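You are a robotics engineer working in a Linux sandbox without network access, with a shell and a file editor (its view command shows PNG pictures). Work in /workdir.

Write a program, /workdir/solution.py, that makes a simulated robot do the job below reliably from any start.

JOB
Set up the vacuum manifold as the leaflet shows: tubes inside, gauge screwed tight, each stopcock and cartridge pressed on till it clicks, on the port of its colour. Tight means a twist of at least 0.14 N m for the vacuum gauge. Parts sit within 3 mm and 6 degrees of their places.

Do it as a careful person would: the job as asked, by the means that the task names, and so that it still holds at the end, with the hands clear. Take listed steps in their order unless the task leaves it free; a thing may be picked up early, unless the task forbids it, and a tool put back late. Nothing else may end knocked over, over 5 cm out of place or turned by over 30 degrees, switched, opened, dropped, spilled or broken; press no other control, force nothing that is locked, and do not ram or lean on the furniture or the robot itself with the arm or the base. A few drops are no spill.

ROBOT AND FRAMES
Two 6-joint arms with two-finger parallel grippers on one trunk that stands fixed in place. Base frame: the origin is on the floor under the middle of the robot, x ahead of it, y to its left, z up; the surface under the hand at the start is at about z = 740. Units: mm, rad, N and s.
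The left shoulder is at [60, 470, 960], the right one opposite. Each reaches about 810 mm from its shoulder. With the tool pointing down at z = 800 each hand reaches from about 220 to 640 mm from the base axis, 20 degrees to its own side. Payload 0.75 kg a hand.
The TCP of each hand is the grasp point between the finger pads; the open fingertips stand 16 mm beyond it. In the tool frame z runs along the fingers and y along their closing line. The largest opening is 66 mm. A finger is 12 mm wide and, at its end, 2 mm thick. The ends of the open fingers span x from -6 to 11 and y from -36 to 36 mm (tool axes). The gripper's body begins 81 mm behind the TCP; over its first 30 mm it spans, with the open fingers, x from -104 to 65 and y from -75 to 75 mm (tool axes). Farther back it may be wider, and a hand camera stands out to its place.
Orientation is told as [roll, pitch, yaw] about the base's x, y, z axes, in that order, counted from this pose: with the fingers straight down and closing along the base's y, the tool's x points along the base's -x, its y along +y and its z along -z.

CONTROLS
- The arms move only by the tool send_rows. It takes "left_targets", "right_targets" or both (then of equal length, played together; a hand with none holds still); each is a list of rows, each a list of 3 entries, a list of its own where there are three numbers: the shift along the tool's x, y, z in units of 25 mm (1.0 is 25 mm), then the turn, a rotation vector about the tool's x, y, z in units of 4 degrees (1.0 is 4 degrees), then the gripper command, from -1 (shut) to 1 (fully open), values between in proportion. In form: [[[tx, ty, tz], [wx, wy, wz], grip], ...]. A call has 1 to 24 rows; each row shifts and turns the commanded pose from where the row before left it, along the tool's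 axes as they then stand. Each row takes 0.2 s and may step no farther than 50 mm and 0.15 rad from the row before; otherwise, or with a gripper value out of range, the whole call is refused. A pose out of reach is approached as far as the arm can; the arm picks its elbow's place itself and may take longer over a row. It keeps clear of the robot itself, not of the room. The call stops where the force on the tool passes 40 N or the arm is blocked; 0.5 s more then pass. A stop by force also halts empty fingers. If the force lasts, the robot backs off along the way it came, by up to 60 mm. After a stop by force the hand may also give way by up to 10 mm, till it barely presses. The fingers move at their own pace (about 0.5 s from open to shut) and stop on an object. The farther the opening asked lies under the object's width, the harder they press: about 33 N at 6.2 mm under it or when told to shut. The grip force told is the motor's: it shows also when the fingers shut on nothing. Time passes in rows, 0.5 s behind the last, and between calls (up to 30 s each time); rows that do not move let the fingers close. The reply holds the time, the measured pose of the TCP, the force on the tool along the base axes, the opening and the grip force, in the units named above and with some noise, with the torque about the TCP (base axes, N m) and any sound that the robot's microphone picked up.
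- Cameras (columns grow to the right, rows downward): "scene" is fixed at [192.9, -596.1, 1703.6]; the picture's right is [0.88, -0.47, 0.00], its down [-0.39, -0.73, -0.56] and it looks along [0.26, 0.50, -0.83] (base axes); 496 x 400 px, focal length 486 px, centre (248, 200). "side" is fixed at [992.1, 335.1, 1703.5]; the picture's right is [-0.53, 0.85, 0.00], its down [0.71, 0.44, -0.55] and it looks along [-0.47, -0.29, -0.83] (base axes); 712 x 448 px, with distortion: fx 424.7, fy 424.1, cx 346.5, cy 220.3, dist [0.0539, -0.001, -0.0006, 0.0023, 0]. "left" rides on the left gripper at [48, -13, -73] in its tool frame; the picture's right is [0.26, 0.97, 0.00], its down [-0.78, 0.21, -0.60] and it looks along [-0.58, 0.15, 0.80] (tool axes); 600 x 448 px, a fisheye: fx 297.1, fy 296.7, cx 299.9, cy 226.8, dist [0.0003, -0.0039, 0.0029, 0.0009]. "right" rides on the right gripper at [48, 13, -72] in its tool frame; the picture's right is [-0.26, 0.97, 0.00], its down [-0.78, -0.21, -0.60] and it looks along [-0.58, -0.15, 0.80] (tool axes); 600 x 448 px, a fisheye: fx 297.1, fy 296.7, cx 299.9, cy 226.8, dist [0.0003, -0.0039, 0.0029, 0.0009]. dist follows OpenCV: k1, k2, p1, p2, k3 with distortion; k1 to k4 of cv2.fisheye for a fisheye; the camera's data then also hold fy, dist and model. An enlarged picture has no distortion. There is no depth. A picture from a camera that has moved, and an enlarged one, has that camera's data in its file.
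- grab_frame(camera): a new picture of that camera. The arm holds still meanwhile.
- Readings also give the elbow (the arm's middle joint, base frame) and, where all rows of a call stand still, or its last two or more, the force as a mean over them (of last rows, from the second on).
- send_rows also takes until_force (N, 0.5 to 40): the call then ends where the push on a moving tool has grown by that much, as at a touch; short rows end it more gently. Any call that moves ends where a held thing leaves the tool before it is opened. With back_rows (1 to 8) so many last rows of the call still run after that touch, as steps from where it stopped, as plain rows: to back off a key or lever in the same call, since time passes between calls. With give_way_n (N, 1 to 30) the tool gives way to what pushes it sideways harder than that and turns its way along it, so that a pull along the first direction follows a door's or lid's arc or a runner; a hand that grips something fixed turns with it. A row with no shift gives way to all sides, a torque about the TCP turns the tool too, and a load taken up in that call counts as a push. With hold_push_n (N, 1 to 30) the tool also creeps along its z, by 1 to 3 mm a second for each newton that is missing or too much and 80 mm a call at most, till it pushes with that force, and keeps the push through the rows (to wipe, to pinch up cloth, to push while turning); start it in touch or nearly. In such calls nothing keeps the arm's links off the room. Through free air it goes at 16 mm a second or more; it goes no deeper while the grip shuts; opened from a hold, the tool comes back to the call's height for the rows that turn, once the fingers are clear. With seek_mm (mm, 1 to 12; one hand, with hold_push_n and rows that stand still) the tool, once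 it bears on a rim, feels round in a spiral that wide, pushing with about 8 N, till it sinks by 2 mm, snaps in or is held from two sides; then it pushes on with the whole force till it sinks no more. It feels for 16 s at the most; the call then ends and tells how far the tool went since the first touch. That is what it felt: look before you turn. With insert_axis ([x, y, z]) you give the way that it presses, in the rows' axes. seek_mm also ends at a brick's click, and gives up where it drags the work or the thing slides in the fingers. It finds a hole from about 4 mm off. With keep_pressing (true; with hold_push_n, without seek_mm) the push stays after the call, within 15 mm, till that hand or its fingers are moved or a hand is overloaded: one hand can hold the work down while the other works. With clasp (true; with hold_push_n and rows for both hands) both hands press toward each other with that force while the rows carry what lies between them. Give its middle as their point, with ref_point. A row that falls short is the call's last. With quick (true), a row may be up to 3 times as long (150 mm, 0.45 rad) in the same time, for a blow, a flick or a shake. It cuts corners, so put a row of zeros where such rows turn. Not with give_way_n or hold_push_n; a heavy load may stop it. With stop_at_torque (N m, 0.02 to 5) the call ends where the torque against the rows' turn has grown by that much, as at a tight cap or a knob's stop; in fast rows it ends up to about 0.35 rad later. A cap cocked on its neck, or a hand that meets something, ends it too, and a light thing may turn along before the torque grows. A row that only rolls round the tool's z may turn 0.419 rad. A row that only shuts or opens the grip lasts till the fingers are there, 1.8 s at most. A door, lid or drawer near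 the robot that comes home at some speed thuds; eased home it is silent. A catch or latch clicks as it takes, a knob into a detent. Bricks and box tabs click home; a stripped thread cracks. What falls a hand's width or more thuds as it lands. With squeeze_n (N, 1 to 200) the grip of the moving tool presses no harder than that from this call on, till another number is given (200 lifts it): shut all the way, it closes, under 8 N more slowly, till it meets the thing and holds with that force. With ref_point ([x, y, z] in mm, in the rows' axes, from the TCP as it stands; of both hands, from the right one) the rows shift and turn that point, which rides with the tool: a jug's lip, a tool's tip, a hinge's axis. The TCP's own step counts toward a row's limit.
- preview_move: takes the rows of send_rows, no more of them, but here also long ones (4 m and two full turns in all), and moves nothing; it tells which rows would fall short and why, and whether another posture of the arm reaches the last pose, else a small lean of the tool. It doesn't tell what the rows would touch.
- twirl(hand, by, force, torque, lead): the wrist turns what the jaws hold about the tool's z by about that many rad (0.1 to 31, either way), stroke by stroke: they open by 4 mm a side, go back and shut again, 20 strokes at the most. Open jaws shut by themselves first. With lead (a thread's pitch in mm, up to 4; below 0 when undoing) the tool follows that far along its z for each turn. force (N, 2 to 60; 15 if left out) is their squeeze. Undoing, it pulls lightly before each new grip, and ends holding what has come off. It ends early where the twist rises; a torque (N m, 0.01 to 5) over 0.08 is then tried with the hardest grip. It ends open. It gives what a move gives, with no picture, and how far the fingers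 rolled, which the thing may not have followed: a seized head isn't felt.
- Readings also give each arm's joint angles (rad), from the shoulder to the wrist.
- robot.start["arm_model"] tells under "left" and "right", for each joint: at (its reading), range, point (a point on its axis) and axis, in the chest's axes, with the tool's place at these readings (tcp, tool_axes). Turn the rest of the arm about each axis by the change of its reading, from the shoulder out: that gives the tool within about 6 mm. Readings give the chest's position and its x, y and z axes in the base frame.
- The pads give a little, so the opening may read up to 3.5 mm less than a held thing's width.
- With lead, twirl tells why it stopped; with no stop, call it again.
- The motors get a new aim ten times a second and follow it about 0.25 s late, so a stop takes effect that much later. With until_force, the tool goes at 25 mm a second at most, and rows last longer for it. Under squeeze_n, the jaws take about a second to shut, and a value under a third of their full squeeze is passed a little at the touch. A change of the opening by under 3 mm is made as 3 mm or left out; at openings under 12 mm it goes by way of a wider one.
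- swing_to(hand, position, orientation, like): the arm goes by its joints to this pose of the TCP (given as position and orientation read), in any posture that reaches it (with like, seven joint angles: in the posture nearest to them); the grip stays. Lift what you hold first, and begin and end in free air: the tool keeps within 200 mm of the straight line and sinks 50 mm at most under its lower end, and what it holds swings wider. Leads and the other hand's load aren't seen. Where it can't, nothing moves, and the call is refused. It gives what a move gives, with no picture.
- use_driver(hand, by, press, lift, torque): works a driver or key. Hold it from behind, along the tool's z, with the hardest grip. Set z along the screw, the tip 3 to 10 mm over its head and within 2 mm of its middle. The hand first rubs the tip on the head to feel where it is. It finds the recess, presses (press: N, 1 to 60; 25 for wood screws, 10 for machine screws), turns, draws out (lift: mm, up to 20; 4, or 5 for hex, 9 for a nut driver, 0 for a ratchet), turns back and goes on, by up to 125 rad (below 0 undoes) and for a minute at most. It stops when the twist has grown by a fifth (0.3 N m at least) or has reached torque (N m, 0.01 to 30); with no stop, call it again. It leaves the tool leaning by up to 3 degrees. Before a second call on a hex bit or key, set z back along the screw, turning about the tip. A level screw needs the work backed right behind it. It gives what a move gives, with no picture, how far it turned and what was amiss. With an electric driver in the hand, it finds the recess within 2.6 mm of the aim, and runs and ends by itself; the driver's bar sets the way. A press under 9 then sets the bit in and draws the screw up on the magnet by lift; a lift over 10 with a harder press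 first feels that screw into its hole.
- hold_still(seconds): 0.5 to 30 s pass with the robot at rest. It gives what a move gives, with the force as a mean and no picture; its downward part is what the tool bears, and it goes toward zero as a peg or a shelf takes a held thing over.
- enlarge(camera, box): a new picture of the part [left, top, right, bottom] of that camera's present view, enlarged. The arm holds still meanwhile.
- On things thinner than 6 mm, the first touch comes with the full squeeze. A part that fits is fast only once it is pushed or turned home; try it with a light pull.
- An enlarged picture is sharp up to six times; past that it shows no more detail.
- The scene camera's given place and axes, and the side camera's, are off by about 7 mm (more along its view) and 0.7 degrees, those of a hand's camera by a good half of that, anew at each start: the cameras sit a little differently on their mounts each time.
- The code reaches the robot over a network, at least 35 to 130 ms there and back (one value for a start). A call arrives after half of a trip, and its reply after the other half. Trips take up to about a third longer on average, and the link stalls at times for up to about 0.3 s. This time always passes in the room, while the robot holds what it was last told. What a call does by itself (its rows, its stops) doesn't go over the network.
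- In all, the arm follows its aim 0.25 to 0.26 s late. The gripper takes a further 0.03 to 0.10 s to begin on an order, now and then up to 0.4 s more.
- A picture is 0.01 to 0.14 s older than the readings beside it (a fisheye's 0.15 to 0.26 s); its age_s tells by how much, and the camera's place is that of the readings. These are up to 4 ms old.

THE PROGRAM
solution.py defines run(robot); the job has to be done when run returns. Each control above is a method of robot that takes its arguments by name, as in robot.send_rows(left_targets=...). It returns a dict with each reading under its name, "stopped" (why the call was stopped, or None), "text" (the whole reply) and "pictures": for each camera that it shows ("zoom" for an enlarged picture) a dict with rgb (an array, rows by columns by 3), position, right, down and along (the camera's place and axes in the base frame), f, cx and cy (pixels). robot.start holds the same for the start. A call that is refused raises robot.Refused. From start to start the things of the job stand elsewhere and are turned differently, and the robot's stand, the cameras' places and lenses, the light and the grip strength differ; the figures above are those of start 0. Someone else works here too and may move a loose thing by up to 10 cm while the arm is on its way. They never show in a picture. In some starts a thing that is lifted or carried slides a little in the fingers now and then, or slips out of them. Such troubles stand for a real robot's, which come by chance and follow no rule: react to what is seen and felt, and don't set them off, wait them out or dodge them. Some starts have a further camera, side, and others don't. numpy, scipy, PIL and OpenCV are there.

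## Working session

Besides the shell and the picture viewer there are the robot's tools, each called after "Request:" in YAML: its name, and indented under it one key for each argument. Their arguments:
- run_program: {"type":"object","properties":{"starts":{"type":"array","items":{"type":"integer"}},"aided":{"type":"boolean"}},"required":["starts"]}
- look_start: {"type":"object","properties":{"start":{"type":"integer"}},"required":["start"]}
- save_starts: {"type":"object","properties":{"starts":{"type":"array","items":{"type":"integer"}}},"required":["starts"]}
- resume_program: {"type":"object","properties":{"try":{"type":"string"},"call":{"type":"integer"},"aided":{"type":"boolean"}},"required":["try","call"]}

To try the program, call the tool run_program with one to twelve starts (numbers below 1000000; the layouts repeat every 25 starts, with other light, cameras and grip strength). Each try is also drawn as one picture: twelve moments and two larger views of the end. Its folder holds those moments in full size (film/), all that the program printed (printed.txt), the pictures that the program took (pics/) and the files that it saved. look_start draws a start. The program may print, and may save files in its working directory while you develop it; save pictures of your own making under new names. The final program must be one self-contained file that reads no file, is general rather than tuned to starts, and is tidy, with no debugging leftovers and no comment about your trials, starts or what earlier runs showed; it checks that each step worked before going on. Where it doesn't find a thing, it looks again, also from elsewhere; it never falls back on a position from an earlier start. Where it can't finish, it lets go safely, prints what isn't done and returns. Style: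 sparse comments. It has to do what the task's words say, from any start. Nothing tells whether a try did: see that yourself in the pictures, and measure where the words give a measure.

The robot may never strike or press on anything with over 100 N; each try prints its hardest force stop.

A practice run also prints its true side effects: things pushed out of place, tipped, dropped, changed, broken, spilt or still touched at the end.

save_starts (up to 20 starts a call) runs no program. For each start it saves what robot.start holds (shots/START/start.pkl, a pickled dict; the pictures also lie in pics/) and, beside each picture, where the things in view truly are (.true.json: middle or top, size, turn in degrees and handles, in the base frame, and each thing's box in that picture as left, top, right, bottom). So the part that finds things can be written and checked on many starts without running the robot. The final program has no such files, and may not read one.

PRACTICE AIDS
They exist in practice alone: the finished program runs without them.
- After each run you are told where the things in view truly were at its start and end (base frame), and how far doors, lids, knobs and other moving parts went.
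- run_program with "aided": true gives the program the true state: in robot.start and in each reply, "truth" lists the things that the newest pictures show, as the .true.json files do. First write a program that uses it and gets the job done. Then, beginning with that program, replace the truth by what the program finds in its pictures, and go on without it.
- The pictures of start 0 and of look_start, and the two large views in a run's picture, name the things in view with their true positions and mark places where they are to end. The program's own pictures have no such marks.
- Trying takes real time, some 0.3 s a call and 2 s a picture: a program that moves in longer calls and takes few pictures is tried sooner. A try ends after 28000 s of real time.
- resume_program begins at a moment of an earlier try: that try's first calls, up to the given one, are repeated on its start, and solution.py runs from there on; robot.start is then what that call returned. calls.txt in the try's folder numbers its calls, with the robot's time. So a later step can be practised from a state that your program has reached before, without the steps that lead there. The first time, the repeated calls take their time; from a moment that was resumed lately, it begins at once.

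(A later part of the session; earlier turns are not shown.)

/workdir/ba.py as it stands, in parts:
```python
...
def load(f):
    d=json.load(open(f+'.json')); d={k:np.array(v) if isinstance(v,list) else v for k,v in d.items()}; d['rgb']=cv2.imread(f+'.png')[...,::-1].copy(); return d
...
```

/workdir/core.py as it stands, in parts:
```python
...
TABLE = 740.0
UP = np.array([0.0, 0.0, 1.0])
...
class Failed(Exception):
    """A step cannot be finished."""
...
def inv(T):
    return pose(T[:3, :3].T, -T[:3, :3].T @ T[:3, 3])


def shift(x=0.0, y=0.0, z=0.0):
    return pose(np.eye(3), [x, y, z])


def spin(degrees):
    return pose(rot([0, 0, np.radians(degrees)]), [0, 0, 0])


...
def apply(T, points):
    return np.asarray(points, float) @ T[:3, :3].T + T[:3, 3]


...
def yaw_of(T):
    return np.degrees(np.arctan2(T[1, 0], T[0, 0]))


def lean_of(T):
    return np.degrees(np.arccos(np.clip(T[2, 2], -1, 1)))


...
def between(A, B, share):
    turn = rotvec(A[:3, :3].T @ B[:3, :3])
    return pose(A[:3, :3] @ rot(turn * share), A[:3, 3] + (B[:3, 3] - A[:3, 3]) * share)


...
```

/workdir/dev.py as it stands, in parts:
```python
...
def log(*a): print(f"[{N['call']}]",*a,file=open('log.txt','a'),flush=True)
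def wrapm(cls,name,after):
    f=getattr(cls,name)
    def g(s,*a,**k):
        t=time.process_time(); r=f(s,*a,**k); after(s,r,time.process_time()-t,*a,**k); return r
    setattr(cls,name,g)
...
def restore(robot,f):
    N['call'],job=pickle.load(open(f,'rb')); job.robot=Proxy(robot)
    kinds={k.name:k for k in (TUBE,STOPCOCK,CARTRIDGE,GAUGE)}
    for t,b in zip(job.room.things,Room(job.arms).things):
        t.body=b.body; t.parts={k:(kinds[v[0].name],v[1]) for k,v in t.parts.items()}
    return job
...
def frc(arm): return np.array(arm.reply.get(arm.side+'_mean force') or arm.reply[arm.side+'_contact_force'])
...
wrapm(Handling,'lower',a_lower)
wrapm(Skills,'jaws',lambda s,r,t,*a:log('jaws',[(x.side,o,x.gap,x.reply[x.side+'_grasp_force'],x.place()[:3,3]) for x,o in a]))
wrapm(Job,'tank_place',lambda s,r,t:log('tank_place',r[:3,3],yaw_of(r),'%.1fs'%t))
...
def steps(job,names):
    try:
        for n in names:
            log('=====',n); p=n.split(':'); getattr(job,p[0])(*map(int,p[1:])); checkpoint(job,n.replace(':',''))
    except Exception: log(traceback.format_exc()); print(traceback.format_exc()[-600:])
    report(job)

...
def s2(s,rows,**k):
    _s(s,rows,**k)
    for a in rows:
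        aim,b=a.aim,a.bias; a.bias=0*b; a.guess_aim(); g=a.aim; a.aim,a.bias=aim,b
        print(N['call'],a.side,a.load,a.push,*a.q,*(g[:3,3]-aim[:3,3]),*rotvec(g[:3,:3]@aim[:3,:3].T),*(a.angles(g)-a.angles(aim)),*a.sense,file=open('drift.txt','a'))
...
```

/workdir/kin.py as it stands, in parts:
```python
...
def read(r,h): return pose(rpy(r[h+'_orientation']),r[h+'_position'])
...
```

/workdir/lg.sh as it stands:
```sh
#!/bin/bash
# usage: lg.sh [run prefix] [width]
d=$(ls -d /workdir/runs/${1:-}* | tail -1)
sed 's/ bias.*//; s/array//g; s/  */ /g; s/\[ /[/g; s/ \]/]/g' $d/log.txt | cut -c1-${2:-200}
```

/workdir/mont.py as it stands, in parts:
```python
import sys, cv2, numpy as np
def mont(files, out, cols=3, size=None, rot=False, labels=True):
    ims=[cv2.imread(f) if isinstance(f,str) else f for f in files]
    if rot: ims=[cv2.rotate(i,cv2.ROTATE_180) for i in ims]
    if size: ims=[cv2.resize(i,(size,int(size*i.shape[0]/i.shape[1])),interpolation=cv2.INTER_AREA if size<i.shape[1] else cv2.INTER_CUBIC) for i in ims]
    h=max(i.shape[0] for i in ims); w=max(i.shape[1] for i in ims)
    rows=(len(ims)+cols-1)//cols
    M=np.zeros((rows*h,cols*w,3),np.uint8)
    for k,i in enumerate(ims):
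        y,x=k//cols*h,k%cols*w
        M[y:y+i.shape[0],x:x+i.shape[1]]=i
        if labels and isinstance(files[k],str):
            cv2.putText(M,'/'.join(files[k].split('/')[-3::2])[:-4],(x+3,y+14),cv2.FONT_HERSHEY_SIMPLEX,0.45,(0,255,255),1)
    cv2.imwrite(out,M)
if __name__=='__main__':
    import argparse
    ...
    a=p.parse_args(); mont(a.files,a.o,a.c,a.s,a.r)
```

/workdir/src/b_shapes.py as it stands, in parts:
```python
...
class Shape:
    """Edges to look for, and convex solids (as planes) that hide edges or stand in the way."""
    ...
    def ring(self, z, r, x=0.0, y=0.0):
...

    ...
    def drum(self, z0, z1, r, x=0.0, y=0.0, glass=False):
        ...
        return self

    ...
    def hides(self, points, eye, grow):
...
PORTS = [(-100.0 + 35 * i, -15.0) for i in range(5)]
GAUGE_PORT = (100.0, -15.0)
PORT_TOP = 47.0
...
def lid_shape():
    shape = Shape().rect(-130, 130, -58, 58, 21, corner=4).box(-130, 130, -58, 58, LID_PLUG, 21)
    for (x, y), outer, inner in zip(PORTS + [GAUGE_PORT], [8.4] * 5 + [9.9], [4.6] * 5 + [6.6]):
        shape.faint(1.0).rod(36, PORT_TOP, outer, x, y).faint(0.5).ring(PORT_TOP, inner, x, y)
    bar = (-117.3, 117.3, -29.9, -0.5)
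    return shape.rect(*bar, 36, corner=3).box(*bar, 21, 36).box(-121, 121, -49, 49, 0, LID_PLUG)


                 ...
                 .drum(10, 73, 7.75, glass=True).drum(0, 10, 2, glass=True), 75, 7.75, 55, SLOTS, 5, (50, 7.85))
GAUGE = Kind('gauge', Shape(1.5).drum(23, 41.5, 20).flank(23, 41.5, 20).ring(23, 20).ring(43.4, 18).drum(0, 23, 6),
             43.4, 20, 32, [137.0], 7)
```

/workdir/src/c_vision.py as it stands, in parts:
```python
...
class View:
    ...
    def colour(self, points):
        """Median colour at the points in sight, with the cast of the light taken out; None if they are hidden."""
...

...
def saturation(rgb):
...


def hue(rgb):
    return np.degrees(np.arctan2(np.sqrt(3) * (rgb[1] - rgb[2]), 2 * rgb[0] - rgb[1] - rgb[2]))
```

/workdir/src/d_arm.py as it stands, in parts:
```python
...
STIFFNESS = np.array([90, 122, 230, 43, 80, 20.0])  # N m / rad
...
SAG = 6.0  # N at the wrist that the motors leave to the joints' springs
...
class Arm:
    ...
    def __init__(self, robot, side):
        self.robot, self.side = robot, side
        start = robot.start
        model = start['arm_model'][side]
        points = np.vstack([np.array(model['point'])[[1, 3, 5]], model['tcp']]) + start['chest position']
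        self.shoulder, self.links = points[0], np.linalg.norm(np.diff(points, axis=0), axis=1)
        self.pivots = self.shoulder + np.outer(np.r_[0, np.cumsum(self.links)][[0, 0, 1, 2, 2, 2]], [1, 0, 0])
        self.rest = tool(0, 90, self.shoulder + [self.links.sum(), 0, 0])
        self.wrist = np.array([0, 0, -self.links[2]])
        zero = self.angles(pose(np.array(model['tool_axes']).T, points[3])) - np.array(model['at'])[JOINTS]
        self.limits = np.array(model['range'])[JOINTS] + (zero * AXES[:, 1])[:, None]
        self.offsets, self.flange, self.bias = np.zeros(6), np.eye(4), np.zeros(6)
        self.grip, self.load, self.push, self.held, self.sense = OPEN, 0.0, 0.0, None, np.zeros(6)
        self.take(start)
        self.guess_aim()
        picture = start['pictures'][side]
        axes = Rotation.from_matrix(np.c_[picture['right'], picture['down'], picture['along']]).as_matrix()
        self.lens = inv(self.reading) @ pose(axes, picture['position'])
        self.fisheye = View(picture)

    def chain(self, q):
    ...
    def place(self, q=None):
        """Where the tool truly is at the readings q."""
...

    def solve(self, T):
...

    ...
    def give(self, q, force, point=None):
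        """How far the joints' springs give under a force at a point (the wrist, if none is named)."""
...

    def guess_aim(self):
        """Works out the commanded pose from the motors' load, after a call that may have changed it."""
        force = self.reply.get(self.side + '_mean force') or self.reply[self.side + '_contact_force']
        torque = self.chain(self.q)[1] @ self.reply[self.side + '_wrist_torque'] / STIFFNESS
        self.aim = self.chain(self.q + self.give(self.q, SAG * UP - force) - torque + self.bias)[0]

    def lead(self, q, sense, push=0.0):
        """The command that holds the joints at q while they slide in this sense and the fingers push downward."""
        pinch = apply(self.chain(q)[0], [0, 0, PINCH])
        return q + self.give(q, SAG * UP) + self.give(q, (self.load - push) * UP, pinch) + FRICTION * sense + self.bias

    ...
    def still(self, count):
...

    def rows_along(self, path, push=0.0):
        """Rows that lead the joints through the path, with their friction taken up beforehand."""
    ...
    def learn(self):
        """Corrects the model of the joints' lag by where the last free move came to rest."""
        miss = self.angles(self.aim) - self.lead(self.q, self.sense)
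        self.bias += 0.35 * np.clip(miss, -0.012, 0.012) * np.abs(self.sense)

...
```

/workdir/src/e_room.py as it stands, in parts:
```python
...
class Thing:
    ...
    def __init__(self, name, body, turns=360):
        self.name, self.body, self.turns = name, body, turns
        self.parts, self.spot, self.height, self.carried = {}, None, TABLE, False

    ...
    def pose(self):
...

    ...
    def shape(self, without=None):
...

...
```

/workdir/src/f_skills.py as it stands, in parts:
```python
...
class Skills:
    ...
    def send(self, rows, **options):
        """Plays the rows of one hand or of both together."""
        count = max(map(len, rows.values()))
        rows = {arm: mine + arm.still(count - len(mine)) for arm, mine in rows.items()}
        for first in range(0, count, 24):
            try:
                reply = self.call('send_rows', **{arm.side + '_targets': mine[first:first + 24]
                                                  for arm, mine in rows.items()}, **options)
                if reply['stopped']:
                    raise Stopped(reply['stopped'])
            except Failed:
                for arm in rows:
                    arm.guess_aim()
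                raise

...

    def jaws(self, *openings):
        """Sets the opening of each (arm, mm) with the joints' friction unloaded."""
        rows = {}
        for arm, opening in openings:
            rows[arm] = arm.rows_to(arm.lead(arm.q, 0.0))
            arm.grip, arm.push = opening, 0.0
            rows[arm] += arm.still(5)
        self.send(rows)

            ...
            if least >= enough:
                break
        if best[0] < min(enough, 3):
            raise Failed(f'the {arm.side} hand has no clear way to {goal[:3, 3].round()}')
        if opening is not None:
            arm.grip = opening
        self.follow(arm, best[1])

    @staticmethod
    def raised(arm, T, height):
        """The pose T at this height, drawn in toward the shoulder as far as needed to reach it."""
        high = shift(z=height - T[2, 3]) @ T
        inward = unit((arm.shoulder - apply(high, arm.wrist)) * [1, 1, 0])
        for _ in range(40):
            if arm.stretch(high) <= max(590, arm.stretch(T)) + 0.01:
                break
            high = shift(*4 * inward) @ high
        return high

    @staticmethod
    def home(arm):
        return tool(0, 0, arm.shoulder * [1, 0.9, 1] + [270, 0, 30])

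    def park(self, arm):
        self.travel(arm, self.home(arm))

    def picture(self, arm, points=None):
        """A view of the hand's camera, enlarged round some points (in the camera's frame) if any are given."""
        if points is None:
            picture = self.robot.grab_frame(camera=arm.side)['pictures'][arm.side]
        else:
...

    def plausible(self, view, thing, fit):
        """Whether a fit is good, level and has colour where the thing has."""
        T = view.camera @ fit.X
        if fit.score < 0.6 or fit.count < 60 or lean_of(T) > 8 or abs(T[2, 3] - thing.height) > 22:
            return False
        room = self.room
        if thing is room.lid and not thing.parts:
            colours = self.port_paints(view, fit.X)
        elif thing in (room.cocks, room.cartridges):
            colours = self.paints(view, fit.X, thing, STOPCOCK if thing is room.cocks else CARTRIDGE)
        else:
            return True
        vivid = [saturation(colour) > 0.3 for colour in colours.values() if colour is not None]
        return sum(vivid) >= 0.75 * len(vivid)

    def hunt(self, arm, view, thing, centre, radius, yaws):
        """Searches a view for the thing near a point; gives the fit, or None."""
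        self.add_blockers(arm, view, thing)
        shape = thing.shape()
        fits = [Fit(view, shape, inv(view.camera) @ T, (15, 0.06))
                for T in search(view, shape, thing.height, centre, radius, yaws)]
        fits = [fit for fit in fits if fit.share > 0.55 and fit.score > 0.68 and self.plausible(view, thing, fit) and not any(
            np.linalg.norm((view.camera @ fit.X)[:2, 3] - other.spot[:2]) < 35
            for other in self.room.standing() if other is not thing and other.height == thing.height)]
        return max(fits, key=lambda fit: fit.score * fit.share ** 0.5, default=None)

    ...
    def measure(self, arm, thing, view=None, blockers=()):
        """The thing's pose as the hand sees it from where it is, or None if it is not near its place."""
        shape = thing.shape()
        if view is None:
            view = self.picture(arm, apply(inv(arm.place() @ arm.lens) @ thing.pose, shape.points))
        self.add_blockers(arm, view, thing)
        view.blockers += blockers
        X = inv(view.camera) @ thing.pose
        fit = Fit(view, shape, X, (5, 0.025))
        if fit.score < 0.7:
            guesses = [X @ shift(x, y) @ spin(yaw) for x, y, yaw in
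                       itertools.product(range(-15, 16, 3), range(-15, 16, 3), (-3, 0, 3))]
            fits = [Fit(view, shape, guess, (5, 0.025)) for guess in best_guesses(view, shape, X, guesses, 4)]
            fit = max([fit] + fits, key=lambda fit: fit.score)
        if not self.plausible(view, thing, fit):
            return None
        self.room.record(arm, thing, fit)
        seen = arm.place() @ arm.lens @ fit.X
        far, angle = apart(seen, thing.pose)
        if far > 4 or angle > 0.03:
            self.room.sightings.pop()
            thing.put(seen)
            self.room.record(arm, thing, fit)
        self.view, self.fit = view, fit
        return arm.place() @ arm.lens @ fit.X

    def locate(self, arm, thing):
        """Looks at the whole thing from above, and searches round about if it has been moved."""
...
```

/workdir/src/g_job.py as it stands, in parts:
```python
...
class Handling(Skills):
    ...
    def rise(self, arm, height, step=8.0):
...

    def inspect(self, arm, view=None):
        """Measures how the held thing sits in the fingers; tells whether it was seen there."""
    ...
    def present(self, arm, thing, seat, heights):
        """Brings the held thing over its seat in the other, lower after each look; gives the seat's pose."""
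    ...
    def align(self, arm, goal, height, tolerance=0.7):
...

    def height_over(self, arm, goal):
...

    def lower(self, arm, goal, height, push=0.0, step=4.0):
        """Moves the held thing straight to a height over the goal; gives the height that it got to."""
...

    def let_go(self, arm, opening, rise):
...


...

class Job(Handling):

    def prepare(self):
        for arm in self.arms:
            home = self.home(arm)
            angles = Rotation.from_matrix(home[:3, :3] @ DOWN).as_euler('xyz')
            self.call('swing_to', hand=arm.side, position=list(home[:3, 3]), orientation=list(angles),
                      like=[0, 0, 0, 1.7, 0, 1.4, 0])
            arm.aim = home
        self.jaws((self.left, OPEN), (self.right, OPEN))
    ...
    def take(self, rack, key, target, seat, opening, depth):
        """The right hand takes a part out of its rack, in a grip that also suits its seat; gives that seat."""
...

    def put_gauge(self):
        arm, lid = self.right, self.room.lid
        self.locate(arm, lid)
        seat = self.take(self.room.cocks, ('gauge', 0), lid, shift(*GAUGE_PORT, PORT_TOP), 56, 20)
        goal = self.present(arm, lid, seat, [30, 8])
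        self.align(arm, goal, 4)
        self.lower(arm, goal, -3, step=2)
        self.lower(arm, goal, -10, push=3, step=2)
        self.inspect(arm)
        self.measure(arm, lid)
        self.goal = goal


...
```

```bash
cd /workdir; python3 - <<'E'
s=open('src/d_arm.py').read()
a=s.index("    def guess_aim(self):"); b=s.index("    def lead(self")
s=s[:a]+'''    def felt_aim(self):
        """The commanded pose, worked out from the motors' load."""
        force = self.reply.get(self.side + '_mean force') or self.reply[self.side + '_contact_force']
        torque = self.chain(self.q)[1] @ self.reply[self.side + '_wrist_torque'] / STIFFNESS
        return self.chain(self.q + self.give(self.q, SAG * UP - force) - torque)[0]

'''+s[b:]
s=s.replace("        self.guess_aim()\n","        self.aim = self.felt_aim()\n")
s=s.replace('''        """Corrects the model of the joints' lag by where the last free move came to rest."""
''','''        """Corrects the command's drift, and the model of the joints' lag, by where a free move came to rest."""
        if not self.load:
            self.aim = between(self.aim, self.felt_aim(), 0.25)
''').replace("self.bias += 0.35 * np.clip","self.bias += 0.25 * np.clip")
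open('src/d_arm.py','w').write(s)
s=open('src/f_skills.py').read()
s=s.replace("arm.guess_aim()","arm.aim = arm.felt_aim()")
a=s.index("    def plausible("); b=s.index("    def hunt(")
s=s[:a]+'''    def colours(self, view, thing, X):
        """The colours in sight of the lid's ports or of the parts in a rack."""
        colours = {}
        if thing is self.room.lid:
            colours = {i: view.colour(apply(X, Shape().ring(PORT_TOP, 6.5, x, y).points))
                       for i, (x, y) in enumerate(PORTS) if not thing.parts}
        elif thing in (self.room.cocks, self.room.cartridges):
            colours = self.paints(view, X, thing)
        return {key: colour for key, colour in colours.items() if colour is not None}

    def plausible(self, view, thing, fit):
        """Whether a fit is good, level and has colour where the thing has."""
        T = view.camera @ fit.X
        if fit.score < 0.6 or fit.count < 60 or lean_of(T) > 8 or abs(T[2, 3] - thing.height) > 22:
            return False
        vivid = [saturation(colour) > 0.3 for colour in self.colours(view, thing, fit.X).values()]
        return sum(vivid) >= 0.75 * len(vivid)

'''+s[b:]
a=s.index("    @staticmethod\n    def paints("); b=s.index("    def colours(")
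s=s[:a]+'''    @staticmethod
    def paints(view, X, rack):
        """Colours of the painted parts in a rack, by their keys."""
        eye, colours = inv(X)[:3, 3], {}
        for key, (kind, position) in rack.parts.items():
            if kind.paint:
                z, radius = kind.paint
                toward = np.degrees(np.arctan2(eye[1] - position[1], eye[0] - position[0]))
                points = np.array([apply(shift(*position) @ spin(toward + a), [radius, 0, z + dz])
                                   for a in (-45, -20, 0, 20, 45) for dz in (-1.5, 0, 1.5)])
                points = points[~rack.shape(key).hides(points, eye, 0.3)]
                colours[key] = view.colour(apply(X, points)) if len(points) > 4 else None
        return colours

'''+s[b:]
s=s.replace('''        self.view, self.fit = view, fit
''','''        for key, colour in self.colours(view, thing, fit.X).items():
            thing.hues[key] = thing.hues.get(key, 0) + saturation(colour) ** 2 * np.exp(1j * hue(colour))
        self.view, self.fit = view, fit
''')
open('src/f_skills.py','w').write(s)
s=open('src/c_vision.py').read()
s=s.replace("return np.degrees(np.arctan2(np.sqrt(3) * (rgb[1] - rgb[2]), 2 * rgb[0] - rgb[1] - rgb[2]))","return np.arctan2(np.sqrt(3) * (rgb[1] - rgb[2]), 2 * rgb[0] - rgb[1] - rgb[2])")
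open('src/c_vision.py','w').write(s)
s=open('src/e_room.py').read()
s=s.replace("self.parts, self.spot, self.height, self.carried = {}, None, TABLE, False","self.parts, self.hues, self.spot, self.height, self.carried = {}, {}, None, TABLE, False")
open('src/e_room.py','w').write(s)
s=open('src/b_shapes.py').read()
s=s.replace("bar = (-117.3, 117.3, -29.9, -0.5)","bar = (-114.5, 120, -29.9, -0.5)")
s=s.replace(".ring(43.4, 18).drum(0, 23, 6),",".ring(43.4, 18)\n             .drum(0, 10, 4.8).drum(10, 23, 8),")
open('src/b_shapes.py','w').write(s)

s=open('src/g_job.py').read()
a=s.index("    def put_gauge(self):")
s=s[:a]+'''    def roll(self, goal, height, angle, push=0.0, step=0.1, **options):
        """Rolls the right wrist to this angle, with the gauge's axis kept on the port's."""
        arm = self.right
        yaw, turn = yaw_of(inv(goal) @ arm.place() @ arm.held.pose), angle - arm.q[5]
        turns = np.linspace(0, np.degrees(turn), int(abs(turn) / step) + 2)[1:]
        path = [arm.solve(goal @ shift(z=height) @ spin(yaw - t) @ inv(arm.held.pose)) for t in turns]
        self.send({arm: arm.rows_along(path, push) + arm.still(2)}, **options)

    def twist_felt(self):
        return self.right.reply['right_wrist_torque'][2]

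    def start_gauge(self, seat):
        """Sets the held gauge into its port and turns it into the thread; gives the port's pose."""
        arm, lid = self.right, self.room.lid
        for _ in range(4):
            goal = self.present(arm, lid, seat, [30, 8])
            self.align(arm, goal, 4)
            self.lower(arm, goal, -3, step=2)
            self.lower(arm, goal, THREAD_TOP - 1, push=2, step=2)
            self.roll(goal, THREAD_TOP - 1, -STROKE, push=2)
            try:
                self.roll(goal, THREAD_TOP - 1, STROKE, push=2.5, stop_at_torque=0.2)
                self.inspect(arm)
                if self.height_over(arm, goal) < THREAD_TOP + 1.5:
                    return goal
            except Stopped:
                pass
            self.roll(goal, THREAD_TOP, -STROKE - 0.3)
            self.rise(arm, 25)
        raise Failed('the gauge does not find its thread')

    def tighten_gauge(self, goal):
        """Screws the gauge down stroke by stroke, in a grip that slips before the thread could strip."""
        arm = self.right
        for _ in range(12):
            self.jaws((arm, 52))
            self.roll(goal, THREAD_TOP - 1.5, -STROKE, step=0.13)
            self.jaws((arm, 0.0), squeeze_n=22)
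            if arm.gap < 34:
                raise Failed('the gauge has come out of its port')
            try:
                self.roll(goal, THREAD_TOP - 2, STROKE - 0.4, push=1, stop_at_torque=0.16)
            except Stopped:
                pass
            for _ in range(6):
                self.roll(goal, THREAD_TOP - 2, arm.q[5] + 0.06, step=0.02)
                if self.twist_felt() > TIGHT:
                    return
                if self.twist_felt() < 0.12 and arm.q[5] > STROKE - 0.5:
                    break
        raise Failed('the gauge does not get tight')

    def put_gauge(self):
        arm, lid = self.right, self.room.lid
        self.locate(arm, lid)
        goal = self.start_gauge(self.take(self.room.cocks, ('gauge', 0), lid, shift(*GAUGE_PORT, PORT_TOP), 56, 20))
        self.tighten_gauge(goal)
        lid.parts['gauge', 0] = GAUGE, (*GAUGE_PORT, PORT_TOP - 9.7)
        self.let_go(arm, 56, 45)

    def match(self, rack):
        """For each port, the key of the rack's part that has its colour."""
        lid, keys = self.room.lid, [key for key, (kind, _) in rack.parts.items() if kind.paint]
        self.locate(self.right, rack)
        ports, parts = np.array([lid.hues[i] for i in range(5)]), np.array([rack.hues[key] for key in keys])
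        misses = np.abs(np.angle(np.outer(ports, parts.conj())))
        rows, columns = linear_sum_assignment(misses ** 2)
        self.choice = np.degrees(np.angle(ports)), np.degrees(np.angle(parts)), columns
        return [keys[j] for j in columns]

    def press(self, goal):
        """Presses the held part down, harder and harder, and tells whether it clicked."""
        arm = self.right
        self.heard = ''
        for push in (6, 11, 16, 21, 26):
            self.lower(arm, goal, -0.5, push, step=2)
            if 'click' in self.heard:
                return True
        return False

    def put_part(self, rack, key, seat, depth):
        arm, lid, kind = self.right, self.room.lid, rack.parts[key][0]
        seat = self.take(rack, key, lid, seat, 28, depth)
        goal = self.present(arm, lid, seat, [depth + 25, depth + 5])
        self.align(arm, goal, depth + 2)
        self.lower(arm, goal, depth - 4, step=2)
        self.press(goal)
        self.inspect(arm)
        self.measure(arm, lid)
        lid.parts[kind.name, key[1]] = kind, tuple(seat[:3, 3])
        self.let_go(arm, 26, 45)

    def put_cock(self, i):
        if i == 0:
            self.order = self.match(self.room.cocks)
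        self.put_part(self.room.cocks, self.order[i], shift(*PORTS[i], PORT_TOP - 9), 9)

    def put_cartridge(self, i):
        if i == 0:
            self.order = self.match(self.room.cartridges)
        self.put_part(self.room.cartridges, self.order[i], shift(*PORTS[i], PORT_TOP - 9 + 35 - 9), 9)


def run(robot):
    Job(robot).prepare()
'''
s=s.replace("class Job(Handling):\n","THREAD_TOP = -6.9  # the gauge's foot under the port's top as the thread begins\nSTROKE = 2.6\nTIGHT = 0.28  # N m as read, of which up to 0.1 is the wrist's friction\n\n\nclass Job(Handling):\n")
open('src/g_job.py','w').write(s)
s=open('src/f_skills.py').read()
s=s.replace("def jaws(self, *openings):","def jaws(self, *openings, squeeze_n=200):").replace("""            rows[arm] += arm.still(5)
        self.send(rows)""","""            rows[arm] += arm.still(5 if squeeze_n == 200 else 8)
        self.send(rows, squeeze_n=squeeze_n)""")
open('src/f_skills.py','w').write(s)
s=open('dev.py').read()
s=s.replace("aim,b=a.aim,a.bias; a.bias=0*b; a.guess_aim(); g=a.aim; a.aim,a.bias=aim,b","aim=a.aim; g=a.felt_aim()")
s=s.replace("lambda s,r,t,*a:log('jaws'","lambda s,r,t,*a,**k:log('jaws'")
s=s.replace("        t.body=b.body;","        t.__dict__.setdefault('hues',{}); t.body=b.body;")
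s+='''
def a_roll(s,r,t,goal,*a,**k):
    arm=s.right; T=inv(goal)@arm.place()@arm.held.pose; log('roll',T[:3,3],'q6 %.2f'%arm.q[5],'F',frc(arm),'Tz',s.twist_felt(),'gap',arm.gap)
wrapm(Job,'roll',a_roll)
wrapm(Job,'match',lambda s,r,t,*a:log('match',s.choice))
'''
open('dev.py','w').write(s)
E
./build.sh; cat > solution.py <<'E'
import sys; sys.path.insert(0,'/workdir')
from dev import *
def run(robot):
    job=restore(robot,'/workdir/runs/015_start0/ck_put_lid.pkl')
    job.room.lid.height=job.room.lid.spot[4]=832.
    for a in job.arms: a.bias*=0; a.aim=a.felt_aim()
    steps(job,['put_gauge','put_cock:0'])
E
```

```text
(no output)
```

Request:
resume_program:
  try: "015_start0"
  call: 251

```text
start 0: the program ran to its end; ended at 719 s after 112 calls; force stops 0; side effects: none; picture: runs/021_start0/film.png
truly, at the start (base frame, mm): manifold tank middle [463.0, 67.0, 793.0], turned -68.0 degrees; tube carrier middle [404.0, 356.0, 786.0], turned -118.0 degrees; manifold lid middle [621.0, 362.0, 763.0], turned -88.0 degrees; collection tube middle [682.0, -258.0, 787.0], turned -104.0 degrees; collection tube middle [672.0, -297.0, 787.0], turned -104.0 degrees; collection tube middle [663.0, -336.0, 787.0], turned -104.0 degrees; collection tube middle [653.0, -375.0, 787.0], turned -104.0 degrees; collection tube middle [643.0, -414.0, 787.0], turned -104.0 degrees; red stopcock middle [357.0, -212.0, 764.0], turned -98.0 degrees; red cartridge middle [558.0, -243.0, 782.0], turned -89.0 degrees; yellow stopcock middle [346.0, -292.0, 764.0], turned -98.0 degrees; yellow cartridge middle [556.0, -123.0, 782.0], turned -89.0 degrees; green stopcock middle [368.0, -133.0, 764.0], turned -98.0 degrees; green cartridge middle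 [558.0, -283.0, 782.0], turned -89.0 degrees; blue stopcock middle [362.0, -173.0, 764.0], turned -98.0 degrees; blue cartridge middle [557.0, -203.0, 782.0], turned -89.0 degrees
truly, at the end (base frame, mm): manifold tank middle [318.0, 50.0, 793.0], turned -80.0 degrees; tube carrier middle [321.0, 51.0, 794.0], turned -80.0 degrees; manifold lid middle [318.0, 50.0, 855.0], turned -80.0 degrees; red stopcock middle [365.0, 463.0, 746.0], turned 82.0 degrees; red cartridge middle [558.0, -243.0, 782.0], turned -89.0 degrees; yellow stopcock middle [346.0, -292.0, 764.0], turned -98.0 degrees; yellow cartridge middle [556.0, -123.0, 782.0], turned -89.0 degrees; green stopcock middle [368.0, -133.0, 764.0], turned -98.0 degrees; green cartridge middle [558.0, -283.0, 782.0], turned -89.0 degrees; blue stopcock middle [362.0, -173.0, 764.0], turned -98.0 degrees; blue cartridge middle [557.0, -203.0, 782.0], turned -89.0 degrees; purple stopcock middle [351.0, -252.0, 764.0], turned -98.0 degrees; purple cartridge middle [556.0, -163.0, 782.0], turned -89.0 degrees; vacuum gauge middle [321.0, -51.0, 891.0], turned 159.0 degrees
```

```bash
cd /workdir; ./lg.sh 021 210| grep -v 'jaws\|calib\|thing' | tail -n +10
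```

```text
[260] slide right [340.7 -345.2 789.8] miss [-0.6 -0.6 -0.4] 0.3 deg gap 55.6 str 312 q5 0.63
[262] slide right [339.9 -345.6 810.4] miss [-0.8 -0.3 0.4] 0.1 deg gap 38.4 str 313 q5 0.70
[263] inspect gauge True sc 0.98 sh 0.88 n 116 pinch [-1.3 -0.1 11.4] tip d [-0.4 -0.1 -0.3] rot [-0. -0. -0.] lean 0.2 gap 38.4 0.0s
[263] took ('gauge', 0) (0.7255489479310044, 0, 120.0, 140.0) 0.5s
[265] travel right [323.3 -50.2 951.9] miss [-0.7 -0.8 0.8] 0.4 deg gap 38.4 str 534 q5 1.45
[266] inspect gauge True sc 0.99 sh 0.88 n 117 pinch [-1.2 -0.1 11.3] tip d [0.1 0. -0.] rot [-0. 0. -0.] lean 0.3 gap 38.4 0.0s
[267] measure right lid (([320. , 51.6, 831.1]), -79.3, 'lean 0.1') sc 0.95 sh 0.25 n 170 d [0.2 -0.5 -0.5] [-0. 0.1 0.2] 0.1s
[268] slide right [323.3 -50.5 929.3] miss [-0.7 -0.2 0.2] 0.2 deg gap 38.4 str 526 q5 1.39
[269] inspect gauge True sc 0.97 sh 0.88 n 115 pinch [-1.2 -0.1 11.3] tip d [-0. -0. 0.] rot [0. -0. -0.] lean 0.3 gap 38.4 0.0s
[270] measure right lid (([320.3, 51.7, 830.9]), -79.3, 'lean 0.3') sc 0.95 sh 0.20 n 133 d [0. 0. -0.5] [0.3 0. 0.1] 0.1s
[271] slide right [323. -50.4 925.1] miss [-0.1 0.5 -1.5] 0.3 deg gap 38.4 str 524 q5 1.36
[272] lower to -3 push 0 got [-0.2 -0.2 -1.4] [0.1 0.2 0.1] F [2.3 6. 0.7] gap 38.4
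[273] lower to -7.9 push 2 got [0.2 -0.3 -4.4] [0. 0.1 0.] F [0.8 2.2 6.7] gap 38.4
[275] roll [2. -0.2 -7.9] q6 -2.55 F [5.1 8.7 0.4] Tz -0.81 gap 38.2
[278] roll [1.6 -1. -9.] q6 2.60 F [6.6 7.3 1.8] Tz 0.1 gap 38.2
[279] inspect gauge True sc 0.92 sh 0.88 n 109 pinch [-0.6 -0.1 7.7] tip d [0.7 -0.1 -3.6] rot [0.2 0.2 0.] lean 0.1 gap 38.2 0.0s
[282] roll [1.8 1.3 -4.5] q6 -2.89 F [9.1 14.4 2.5] Tz 0.0 gap 38.2
[283] slide right [326.1 -50.1 938.] miss [-0.6 -0.6 -3.] 0.8 deg gap 38.2 str 524 q5 1.41
[285] travel right [323.6 -49.8 948.] miss [-1.3 -0.3 2.1] 0.3 deg gap 38.2 str 533 q5 1.45
[286] inspect gauge True sc 0.97 sh 0.88 n 113 pinch [-0.6 -0.1 7.4] tip d [-0.2 -0. -0.2] rot [0.2 -0.4 -0.] lean 0.4 gap 38.2 0.0s
[287] measure right lid (([319.6, 51.6, 831.2]), -78.9, 'lean 0.2') sc 0.96 sh 0.25 n 164 d [-0. -0.7 -0.2] [0. 0.2 0.5] 0.1s
[288] slide right [323.8 -50.1 925.4] miss [-1.2 -0.9 -0.5] 0.3 deg gap 38.2 str 526 q5 1.38
[289] inspect gauge True sc 0.96 sh 0.88 n 112 pinch [-0.6 -0.1 7.5] tip d [0. 0. 0.] rot [-0. 0. 0.1] lean 0.4 gap 38.2 0.2s
[290] measure right lid (([319.5, 51.4, 831.3]), -79.0, 'lean 0.3') sc 0.96 sh 0.19 n 129 d [0.2 -0.8 0.] [0.3 -0. 0.4] 0.1s
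[291] slide right [323.2 -50.2 921.7] miss [-1.1 0.2 -0.1] 0.4 deg gap 38.2 str 524 q5 1.38
[292] slide right [323.2 -50.2 921.7] miss [0.5 0.9 -0.3] 0.2 deg gap 38.2 str 524 q5 1.37
[293] slide right [323.2 -50.2 921.7] miss [0.3 0.9 -0.3] 0.2 deg gap 38.2 str 524 q5 1.37
[294] slide right [323.2 -50.2 921.7] miss [0.2 0.5 -0.6] 0.2 deg gap 38.2 str 524 q5 1.37
[295] lower to -3 push 0 got [-0.4 0.6 -2.] [0. -0.1 -0.1] F [1.4 4.4 1.3] gap 38.2
[296] lower to -7.9 push 2 got [0.3 0.8 -4.9] [0.2 0.1 -0.1] F [3.8 5.5 9.7] gap 38.2
[298] roll [1.6 0.6 -8.9] q6 -2.55 F [6.2 10.4 -0.6] Tz -0.69 gap 38.4
[301] roll [1.2 -0.7 -9.8] q6 2.59 F [3.5 3. -0.5] Tz 0.09 gap 38.4
[302] inspect gauge True sc 0.74 sh 0.90 n 90 pinch [-0.5 0.1 3.1] tip d [0.4 0.3 -4.3] rot [-0.3 0.5 0.7] lean 0.7 gap 38.4 0.2s
[305] roll [0.7 -2. -10.1] q6 -2.60 F [6.1 9.1 -2.6] Tz -0.02 gap 52.5
[309] roll [2.8 -0.5 -10.7] q6 2.18 F [4. 1.5 -2.7] Tz 0.08 gap 38.6
[310] roll [2.8 -0.4 -10.7] q6 2.24 F [3.5 2. -0.1] Tz 0.05 gap 38.6
[313] roll [0.1 -1.6 -10.2] q6 -2.60 F [9.1 15.6 -0.8] Tz 0.02 gap 51.7
[317] roll [2.6 -0.7 -10.8] q6 2.19 F [3.5 1.2 -1.1] Tz 0.01 gap 38.4
[318] roll [1.5 -0.5 -10.3] q6 2.25 F [-1.1 -4.6 -2.4] Tz 0.06 gap 38.4
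[321] roll [0.2 -1.9 -10.2] q6 -2.60 F [9.8 16.4 -0.7] Tz 0.03 gap 52.3
[324] >> send_rows stopped in row 21 (right hand): the torque grew by the amount asked; the commanded pose is now the measured one | stopped in row 21 (right hand): the torque grew by the amount asked; the comm
[325] roll [-0.7 -0.9 -9.5] q6 1.64 F [4.1 5. -2.2] Tz 0.41 gap 38.4
[328] slide right [321. -49.5 949.3] miss [-1.6 0.5 -0.8] 0.8 deg gap 56.3 str 529 q5 1.45
[328] checkpoint put_gauge
[328] ===== put_cock:0
[329] travel right [323.3 -201.5 915.9] miss [0. 1.3 0.6] 0.6 deg gap 65.9 str 409 q5 1.14
[330] measure right stopcock rack (([359.1, -209.7, 739.9]), -97.7, 'lean 0.1') sc 0.97 sh 0.97 n 512 d [-0.1 0.2 0.5] [0.1 0. 0.] 0.2s
[330] match (([2.1, 53.6, 124.3, -133. , -86.2]), ([124. , -130.1, 2.2, -85. , 45.8]), ([2, 4, 0, 1, 3]))
[332] travel right [358. -216.6 811.3] miss [0.7 -0.2 -1.3] 0.7 deg gap 65.9 str 317 q5 0.55
[333] measure right stopcock rack (([359.2, -209.5, 740.]), -97.7, 'lean 0.2') sc 0.95 sh 0.88 n 341 d [-0.4 0.2 0.6] [0.1 0.1 0.1] 0.2s
[334] slide right [358.1 -216.4 807.8] miss [0. -0.8 -1.3] 0.5 deg gap 27.9 str 317 q5 0.54
[335] slide right [358.1 -216.4 781.8] miss [-0. -0.8 -1.3] 0.3 deg gap 27.9 str 317 q5 0.52
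[336] measure right stopcock rack (([358.9, -209.7, 740.]), -97.7, 'lean 0.1') sc 0.85 sh 0.79 n 242 d [-0.1 -0.1 0.4] [-0.1 0.1 0.] 0.2s
[338] slide right [358.2 -217.2 801.3] miss [0.9 1.8 2.] 1.0 deg gap 13.0 str 317 q5 0.54
[339] inspect stopcock True sc 0.94 sh 0.68 n 60 pinch [-1.2 -0.1 11.] tip d [0.2 -0.2 -0.1] rot [0.1 0.1 -0.3] lean 0.8 gap 13.0 0.0s
[339] took ('stopcock', 2) (0.5003955953453295, 35, -180.0, -180.0) 0.8s
[341] travel right [288.1 140. 936.6] miss [-1.9 -0.7 4.7] 0.6 deg gap 13.0 str 577 q5 1.05
[342] inspect stopcock True sc 0.97 sh 0.68 n 62 pinch [-1.1 -0.1 10.9] tip d [0. -0.1 -0.1] rot [0. -0.1 -0.1] lean 0.7 gap 13.0 0.0s
[343] measure right lid (([320.3, 50.1, 831.3]), -79.6, 'lean 0.3') sc 0.90 sh 0.41 n 270 d [1.6 -0.2 0.1] [0.1 0.3 -0.4] 0.2s
[344] slide right [288.6 138.4 917.1] miss [-0.5 0.9 2.6] 0.8 deg gap 13.0 str 570 q5 0.99
[345] inspect stopcock True sc 0.94 sh 0.68 n 60 pinch [-1.2 -0.1 10.9] tip d [-0. 0. 0.] rot [-0. -0. 0.1] lean 0.7 gap 13.0 0.0s
[346] measure right lid (([320.4, 50.2, 831.2]), -79.7, 'lean 0.3') sc 0.92 sh 0.40 n 276 d [1.3 -0. -0.1] [0.2 0.3 -0.4] 0.1s
[347] slide right [288.8 138.4 913.9] miss [-1. 0.2 0.2] 0.2 deg gap 13.0 str 569 q5 0.98
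[348] slide right [288.8 138.4 913.9] miss [-0.6 -0.1 0.3] 0.3 deg gap 13.0 str 569 q5 0.98
[349] slide right [288.8 138.4 913.9] miss [0.9 1.1 -0.5] 0.5 deg gap 13.0 str 569 q5 0.97
[350] slide right [288.8 138.4 913.9] miss [0.9 -0.1 1.5] 0.5 deg gap 13.0 str 569 q5 0.98
[351] slide right [288.8 138.4 913.9] miss [0.4 1.1 2.2] 0.5 deg gap 13.0 str 569 q5 0.98
[352] slide right [288.8 138.4 913.9] miss [-0.1 0.3 -1.3] 0.3 deg gap 13.0 str 569 q5 0.97
[353] lower to 5 push 0 got [-0.4 0.1 5.8] [0.1 0.3 -0.] F [5. 10.6 1.2] gap 13.0
[354] lower to -0.5 push 6 got [-0.3 0.1 1.5] [-0.1 0.2 -0.2] F [-6.2 -11.2 7.8] gap 13.0
[355] >> send_rows None | heard: snap
[355] lower to -0.5 push 11 got [-0.5 0.1 0.3] [0.1 0.3 0.2] F [1.7 2. 18.2] gap 13.0
[356] lower to -0.5 push 16 got [-0.6 0.2 -0.2] [0.1 0.2 -0.] F [5.8 9.3 28.7] gap 13.0
[357] lower to -0.5 push 21 got [1.6 -0.3 -7.2] [-0. -0.7 0.1] F [0.5 3.1 31.] gap 13.0
[358] lower to -0.5 push 26 got [1.5 -0.3 -7.2] [0. -0.7 0.3] F [-1.4 0. 39.9] gap 12.8
[359] inspect stopcock True sc 0.83 sh 0.36 n 29 pinch [-6.5 -0.1 4.9] tip d [-5.6 -0. -5.8] rot [0.1 -0.8 -0.2] lean 0.5 gap 12.8 0.2s
[360] measure right lid (([320.1, 50.5, 831.8]), -79.6, 'lean 0.4') sc 0.92 sh 0.37 n 249 d [0.6 -0.3 0.6] [0.2 0.3 -0.3] 0.1s
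[361] >> send_rows None | heard: pop
[362] >> send_rows None | heard: thud, thud
[363] slide right [290.3 144.8 1114.3] miss [-8.1 -25.1 87.2] 9.8 deg gap 26.5 str 585 q5 0.94
[363] checkpoint put_cock0
```

```bash
cd /workdir; python3 - <<'E'
import numpy as np
np.set_printoptions(precision=1,suppress=True,linewidth=200)
for l in open(f'/workdir/runs/021_start0/drift.txt'):
    p=l.split(); D=np.array([float(x) for x in p[2:]])
    if int(p[0])>350 or 271<=int(p[0])<=278: print(p[0],p[1],D[:2],'pos',D[8:11],'rot',D[11:14]*1000,'q',D[14:20]*1000)
E
./lg.sh 021 300 | grep '\[36[0-3]'; tail -12 runs/021_start0/calls.txt; python3 mont.py runs/021_start0/ov/{336,339,345,346,359,360}* -o tmp/a.png -c 3 -s 450
```

```text
271 right [0. 0.] pos [ 1.2 -0.3 -0.3] rot [ 4.5 -2.6 -0.6] q [-2.6 -2.3  4.8  0.2 -7.7 -2. ]
272 right [0. 0.] pos [ 2.5 -1.9  2.3] rot [ 6.7 -1.7 -6.6] q [-7.2 -7.3  4.7  2.2 -3.9 -1. ]
273 right [0. 2.] pos [ 0.2 -3.5 -8.5] rot [-20.5  11.8  -3.7] q [-3.6 14.   5.3 -1.1  4.3  0.3]
275 right [0. 2.] pos [-1.5  1.1 -0.2] rot [-2.8  1.4 -6.9] q [ 4.   3.  -4.4 -0.6  4.4 11.1]
278 right [0.  2.5] pos [-0.9  0.2  0.1] rot [-3.1 -5.2  1.6] q [ 4.2 -1.2  1.6 -6.3 -0.6  4. ]
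351 right [0. 0.] pos [ 2.3 -0.2 -1.5] rot [ -2.6   6.8 -10.4] q [-3.5  5.5 -5.7  0.1  2.3  9.8]
352 right [0. 0.] pos [-2.3  0.7 -0.4] rot [ 0.9 -0.3  7.6] q [ 3.   0.3  1.1  3.1 -0.2 -6.2]
353 right [0. 0.] pos [ 1.4 -1.   1.7] rot [ 5.4 -2.8 -3.8] q [-2.4 -8.1 11.1  1.9 -8.8 -3.2]
354 right [0. 6.] pos [ -0.5  -0.7 -10.9] rot [-12.6  14.   -3.8] q [-1.2 17.6  0.   6.4 -0.6  1.3]
355 right [ 0. 11.] pos [ -4.8   0.7 -15.7] rot [-7.7 22.4 -2.2] q [  3.6  22.6   9.6  20.9 -14.6  -5.9]
356 right [ 0. 16.] pos [ -7.2  -0.5 -25.4] rot [-18.2  27.7  -3.5] q [  6.4  36.4  14.   21.8 -21.9  -5.5]
357 right [ 0. 21.] pos [ -0.7  -2.3 -23.7] rot [-14.5  31.  -23. ] q [ -4.6  37.3   8.4  23.8 -21.6   3.1]
358 right [ 0. 26.] pos [ -3.4  -4.8 -34.5] rot [-24.5  51.1 -31.7] q [ -6.3  55.9  10.1  39.3 -24.1   3. ]
361 right [0. 0.] pos [  2.7   6.4 102.5] rot [180.9 -58.4 -17. ] q [  -3.8 -139.9  -12.4   34.7  -36.7   -7.1]
362 right [0. 0.] pos [ -4.1  -9.2 102.8] rot [186.1 -59.5 -16.7] q [  -4.4 -161.6   30.4   45.4  -60.7  -22.9]
363 right [0. 0.] pos [-10.6 -31.   96.8] rot [176.7 -56.   -9.7] q [ -14.1 -183.9   77.8   52.7  -70.2  -37.2]
[360] measure right lid (([320.1, 50.5, 831.8]), -79.6, 'lean 0.4') sc 0.92 sh 0.37 n 249 d [0.6 -0.3 0.6] [0.2 0.3 -0.3] 0.1s
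[361] >> send_rows None | heard: pop
[361] jaws [('right', 0.0, 12.6, 33.0, ([291.1, 148. , 980.4]))]
[362] >> send_rows None | heard: thud, thud
[362] jaws [('right', 26, 26.5, 0.0, ([290.3, 144.8, 1069.3]))]
[363] slide right [290.3 144.8 1114.3] miss [-8.1 -25.1 87.2] 9.8 deg gap 26.5 str 585 q5 0.94
[363] checkpoint put_cock0
[363] calib left [-0. 0.2 -0.2 0.4 0.1 -0.6] [3.1 0. -1.6] [0.3 0.1 -1.6]
[363] calib right [0.3 0. 0. -0.8 -1. -0.5] [3.5 0.5 0.] [-0.2 0.1 -1.3]
[363] thing tank [319.7 50.8 740.2 -79.4 740.]
[363] thing tube carrier [321.1 52. 747.4 -79.6 748.]
[363] thing lid [320.2 51.1 831.3 -79.4 832.]
[363] thing stopcock rack [358.8 -209.8 739.5 -97.7 740.]
[363] thing cartridge rack [558.6 -202.3 739.4 -88.9 740.]
[363] thing tube rack [664.5 -334.8 739.3 -103.7 740.]
352 702.0 s send_rows
353 703.8 s send_rows
354 705.8 s send_rows
355 707.1 s send_rows
356 708.5 s send_rows
357 709.8 s send_rows
358 711.8 s send_rows
359 711.8 s enlarge
360 712.1 s enlarge
361 714.9 s send_rows
362 717.0 s send_rows
363 719.4 s send_rows
```

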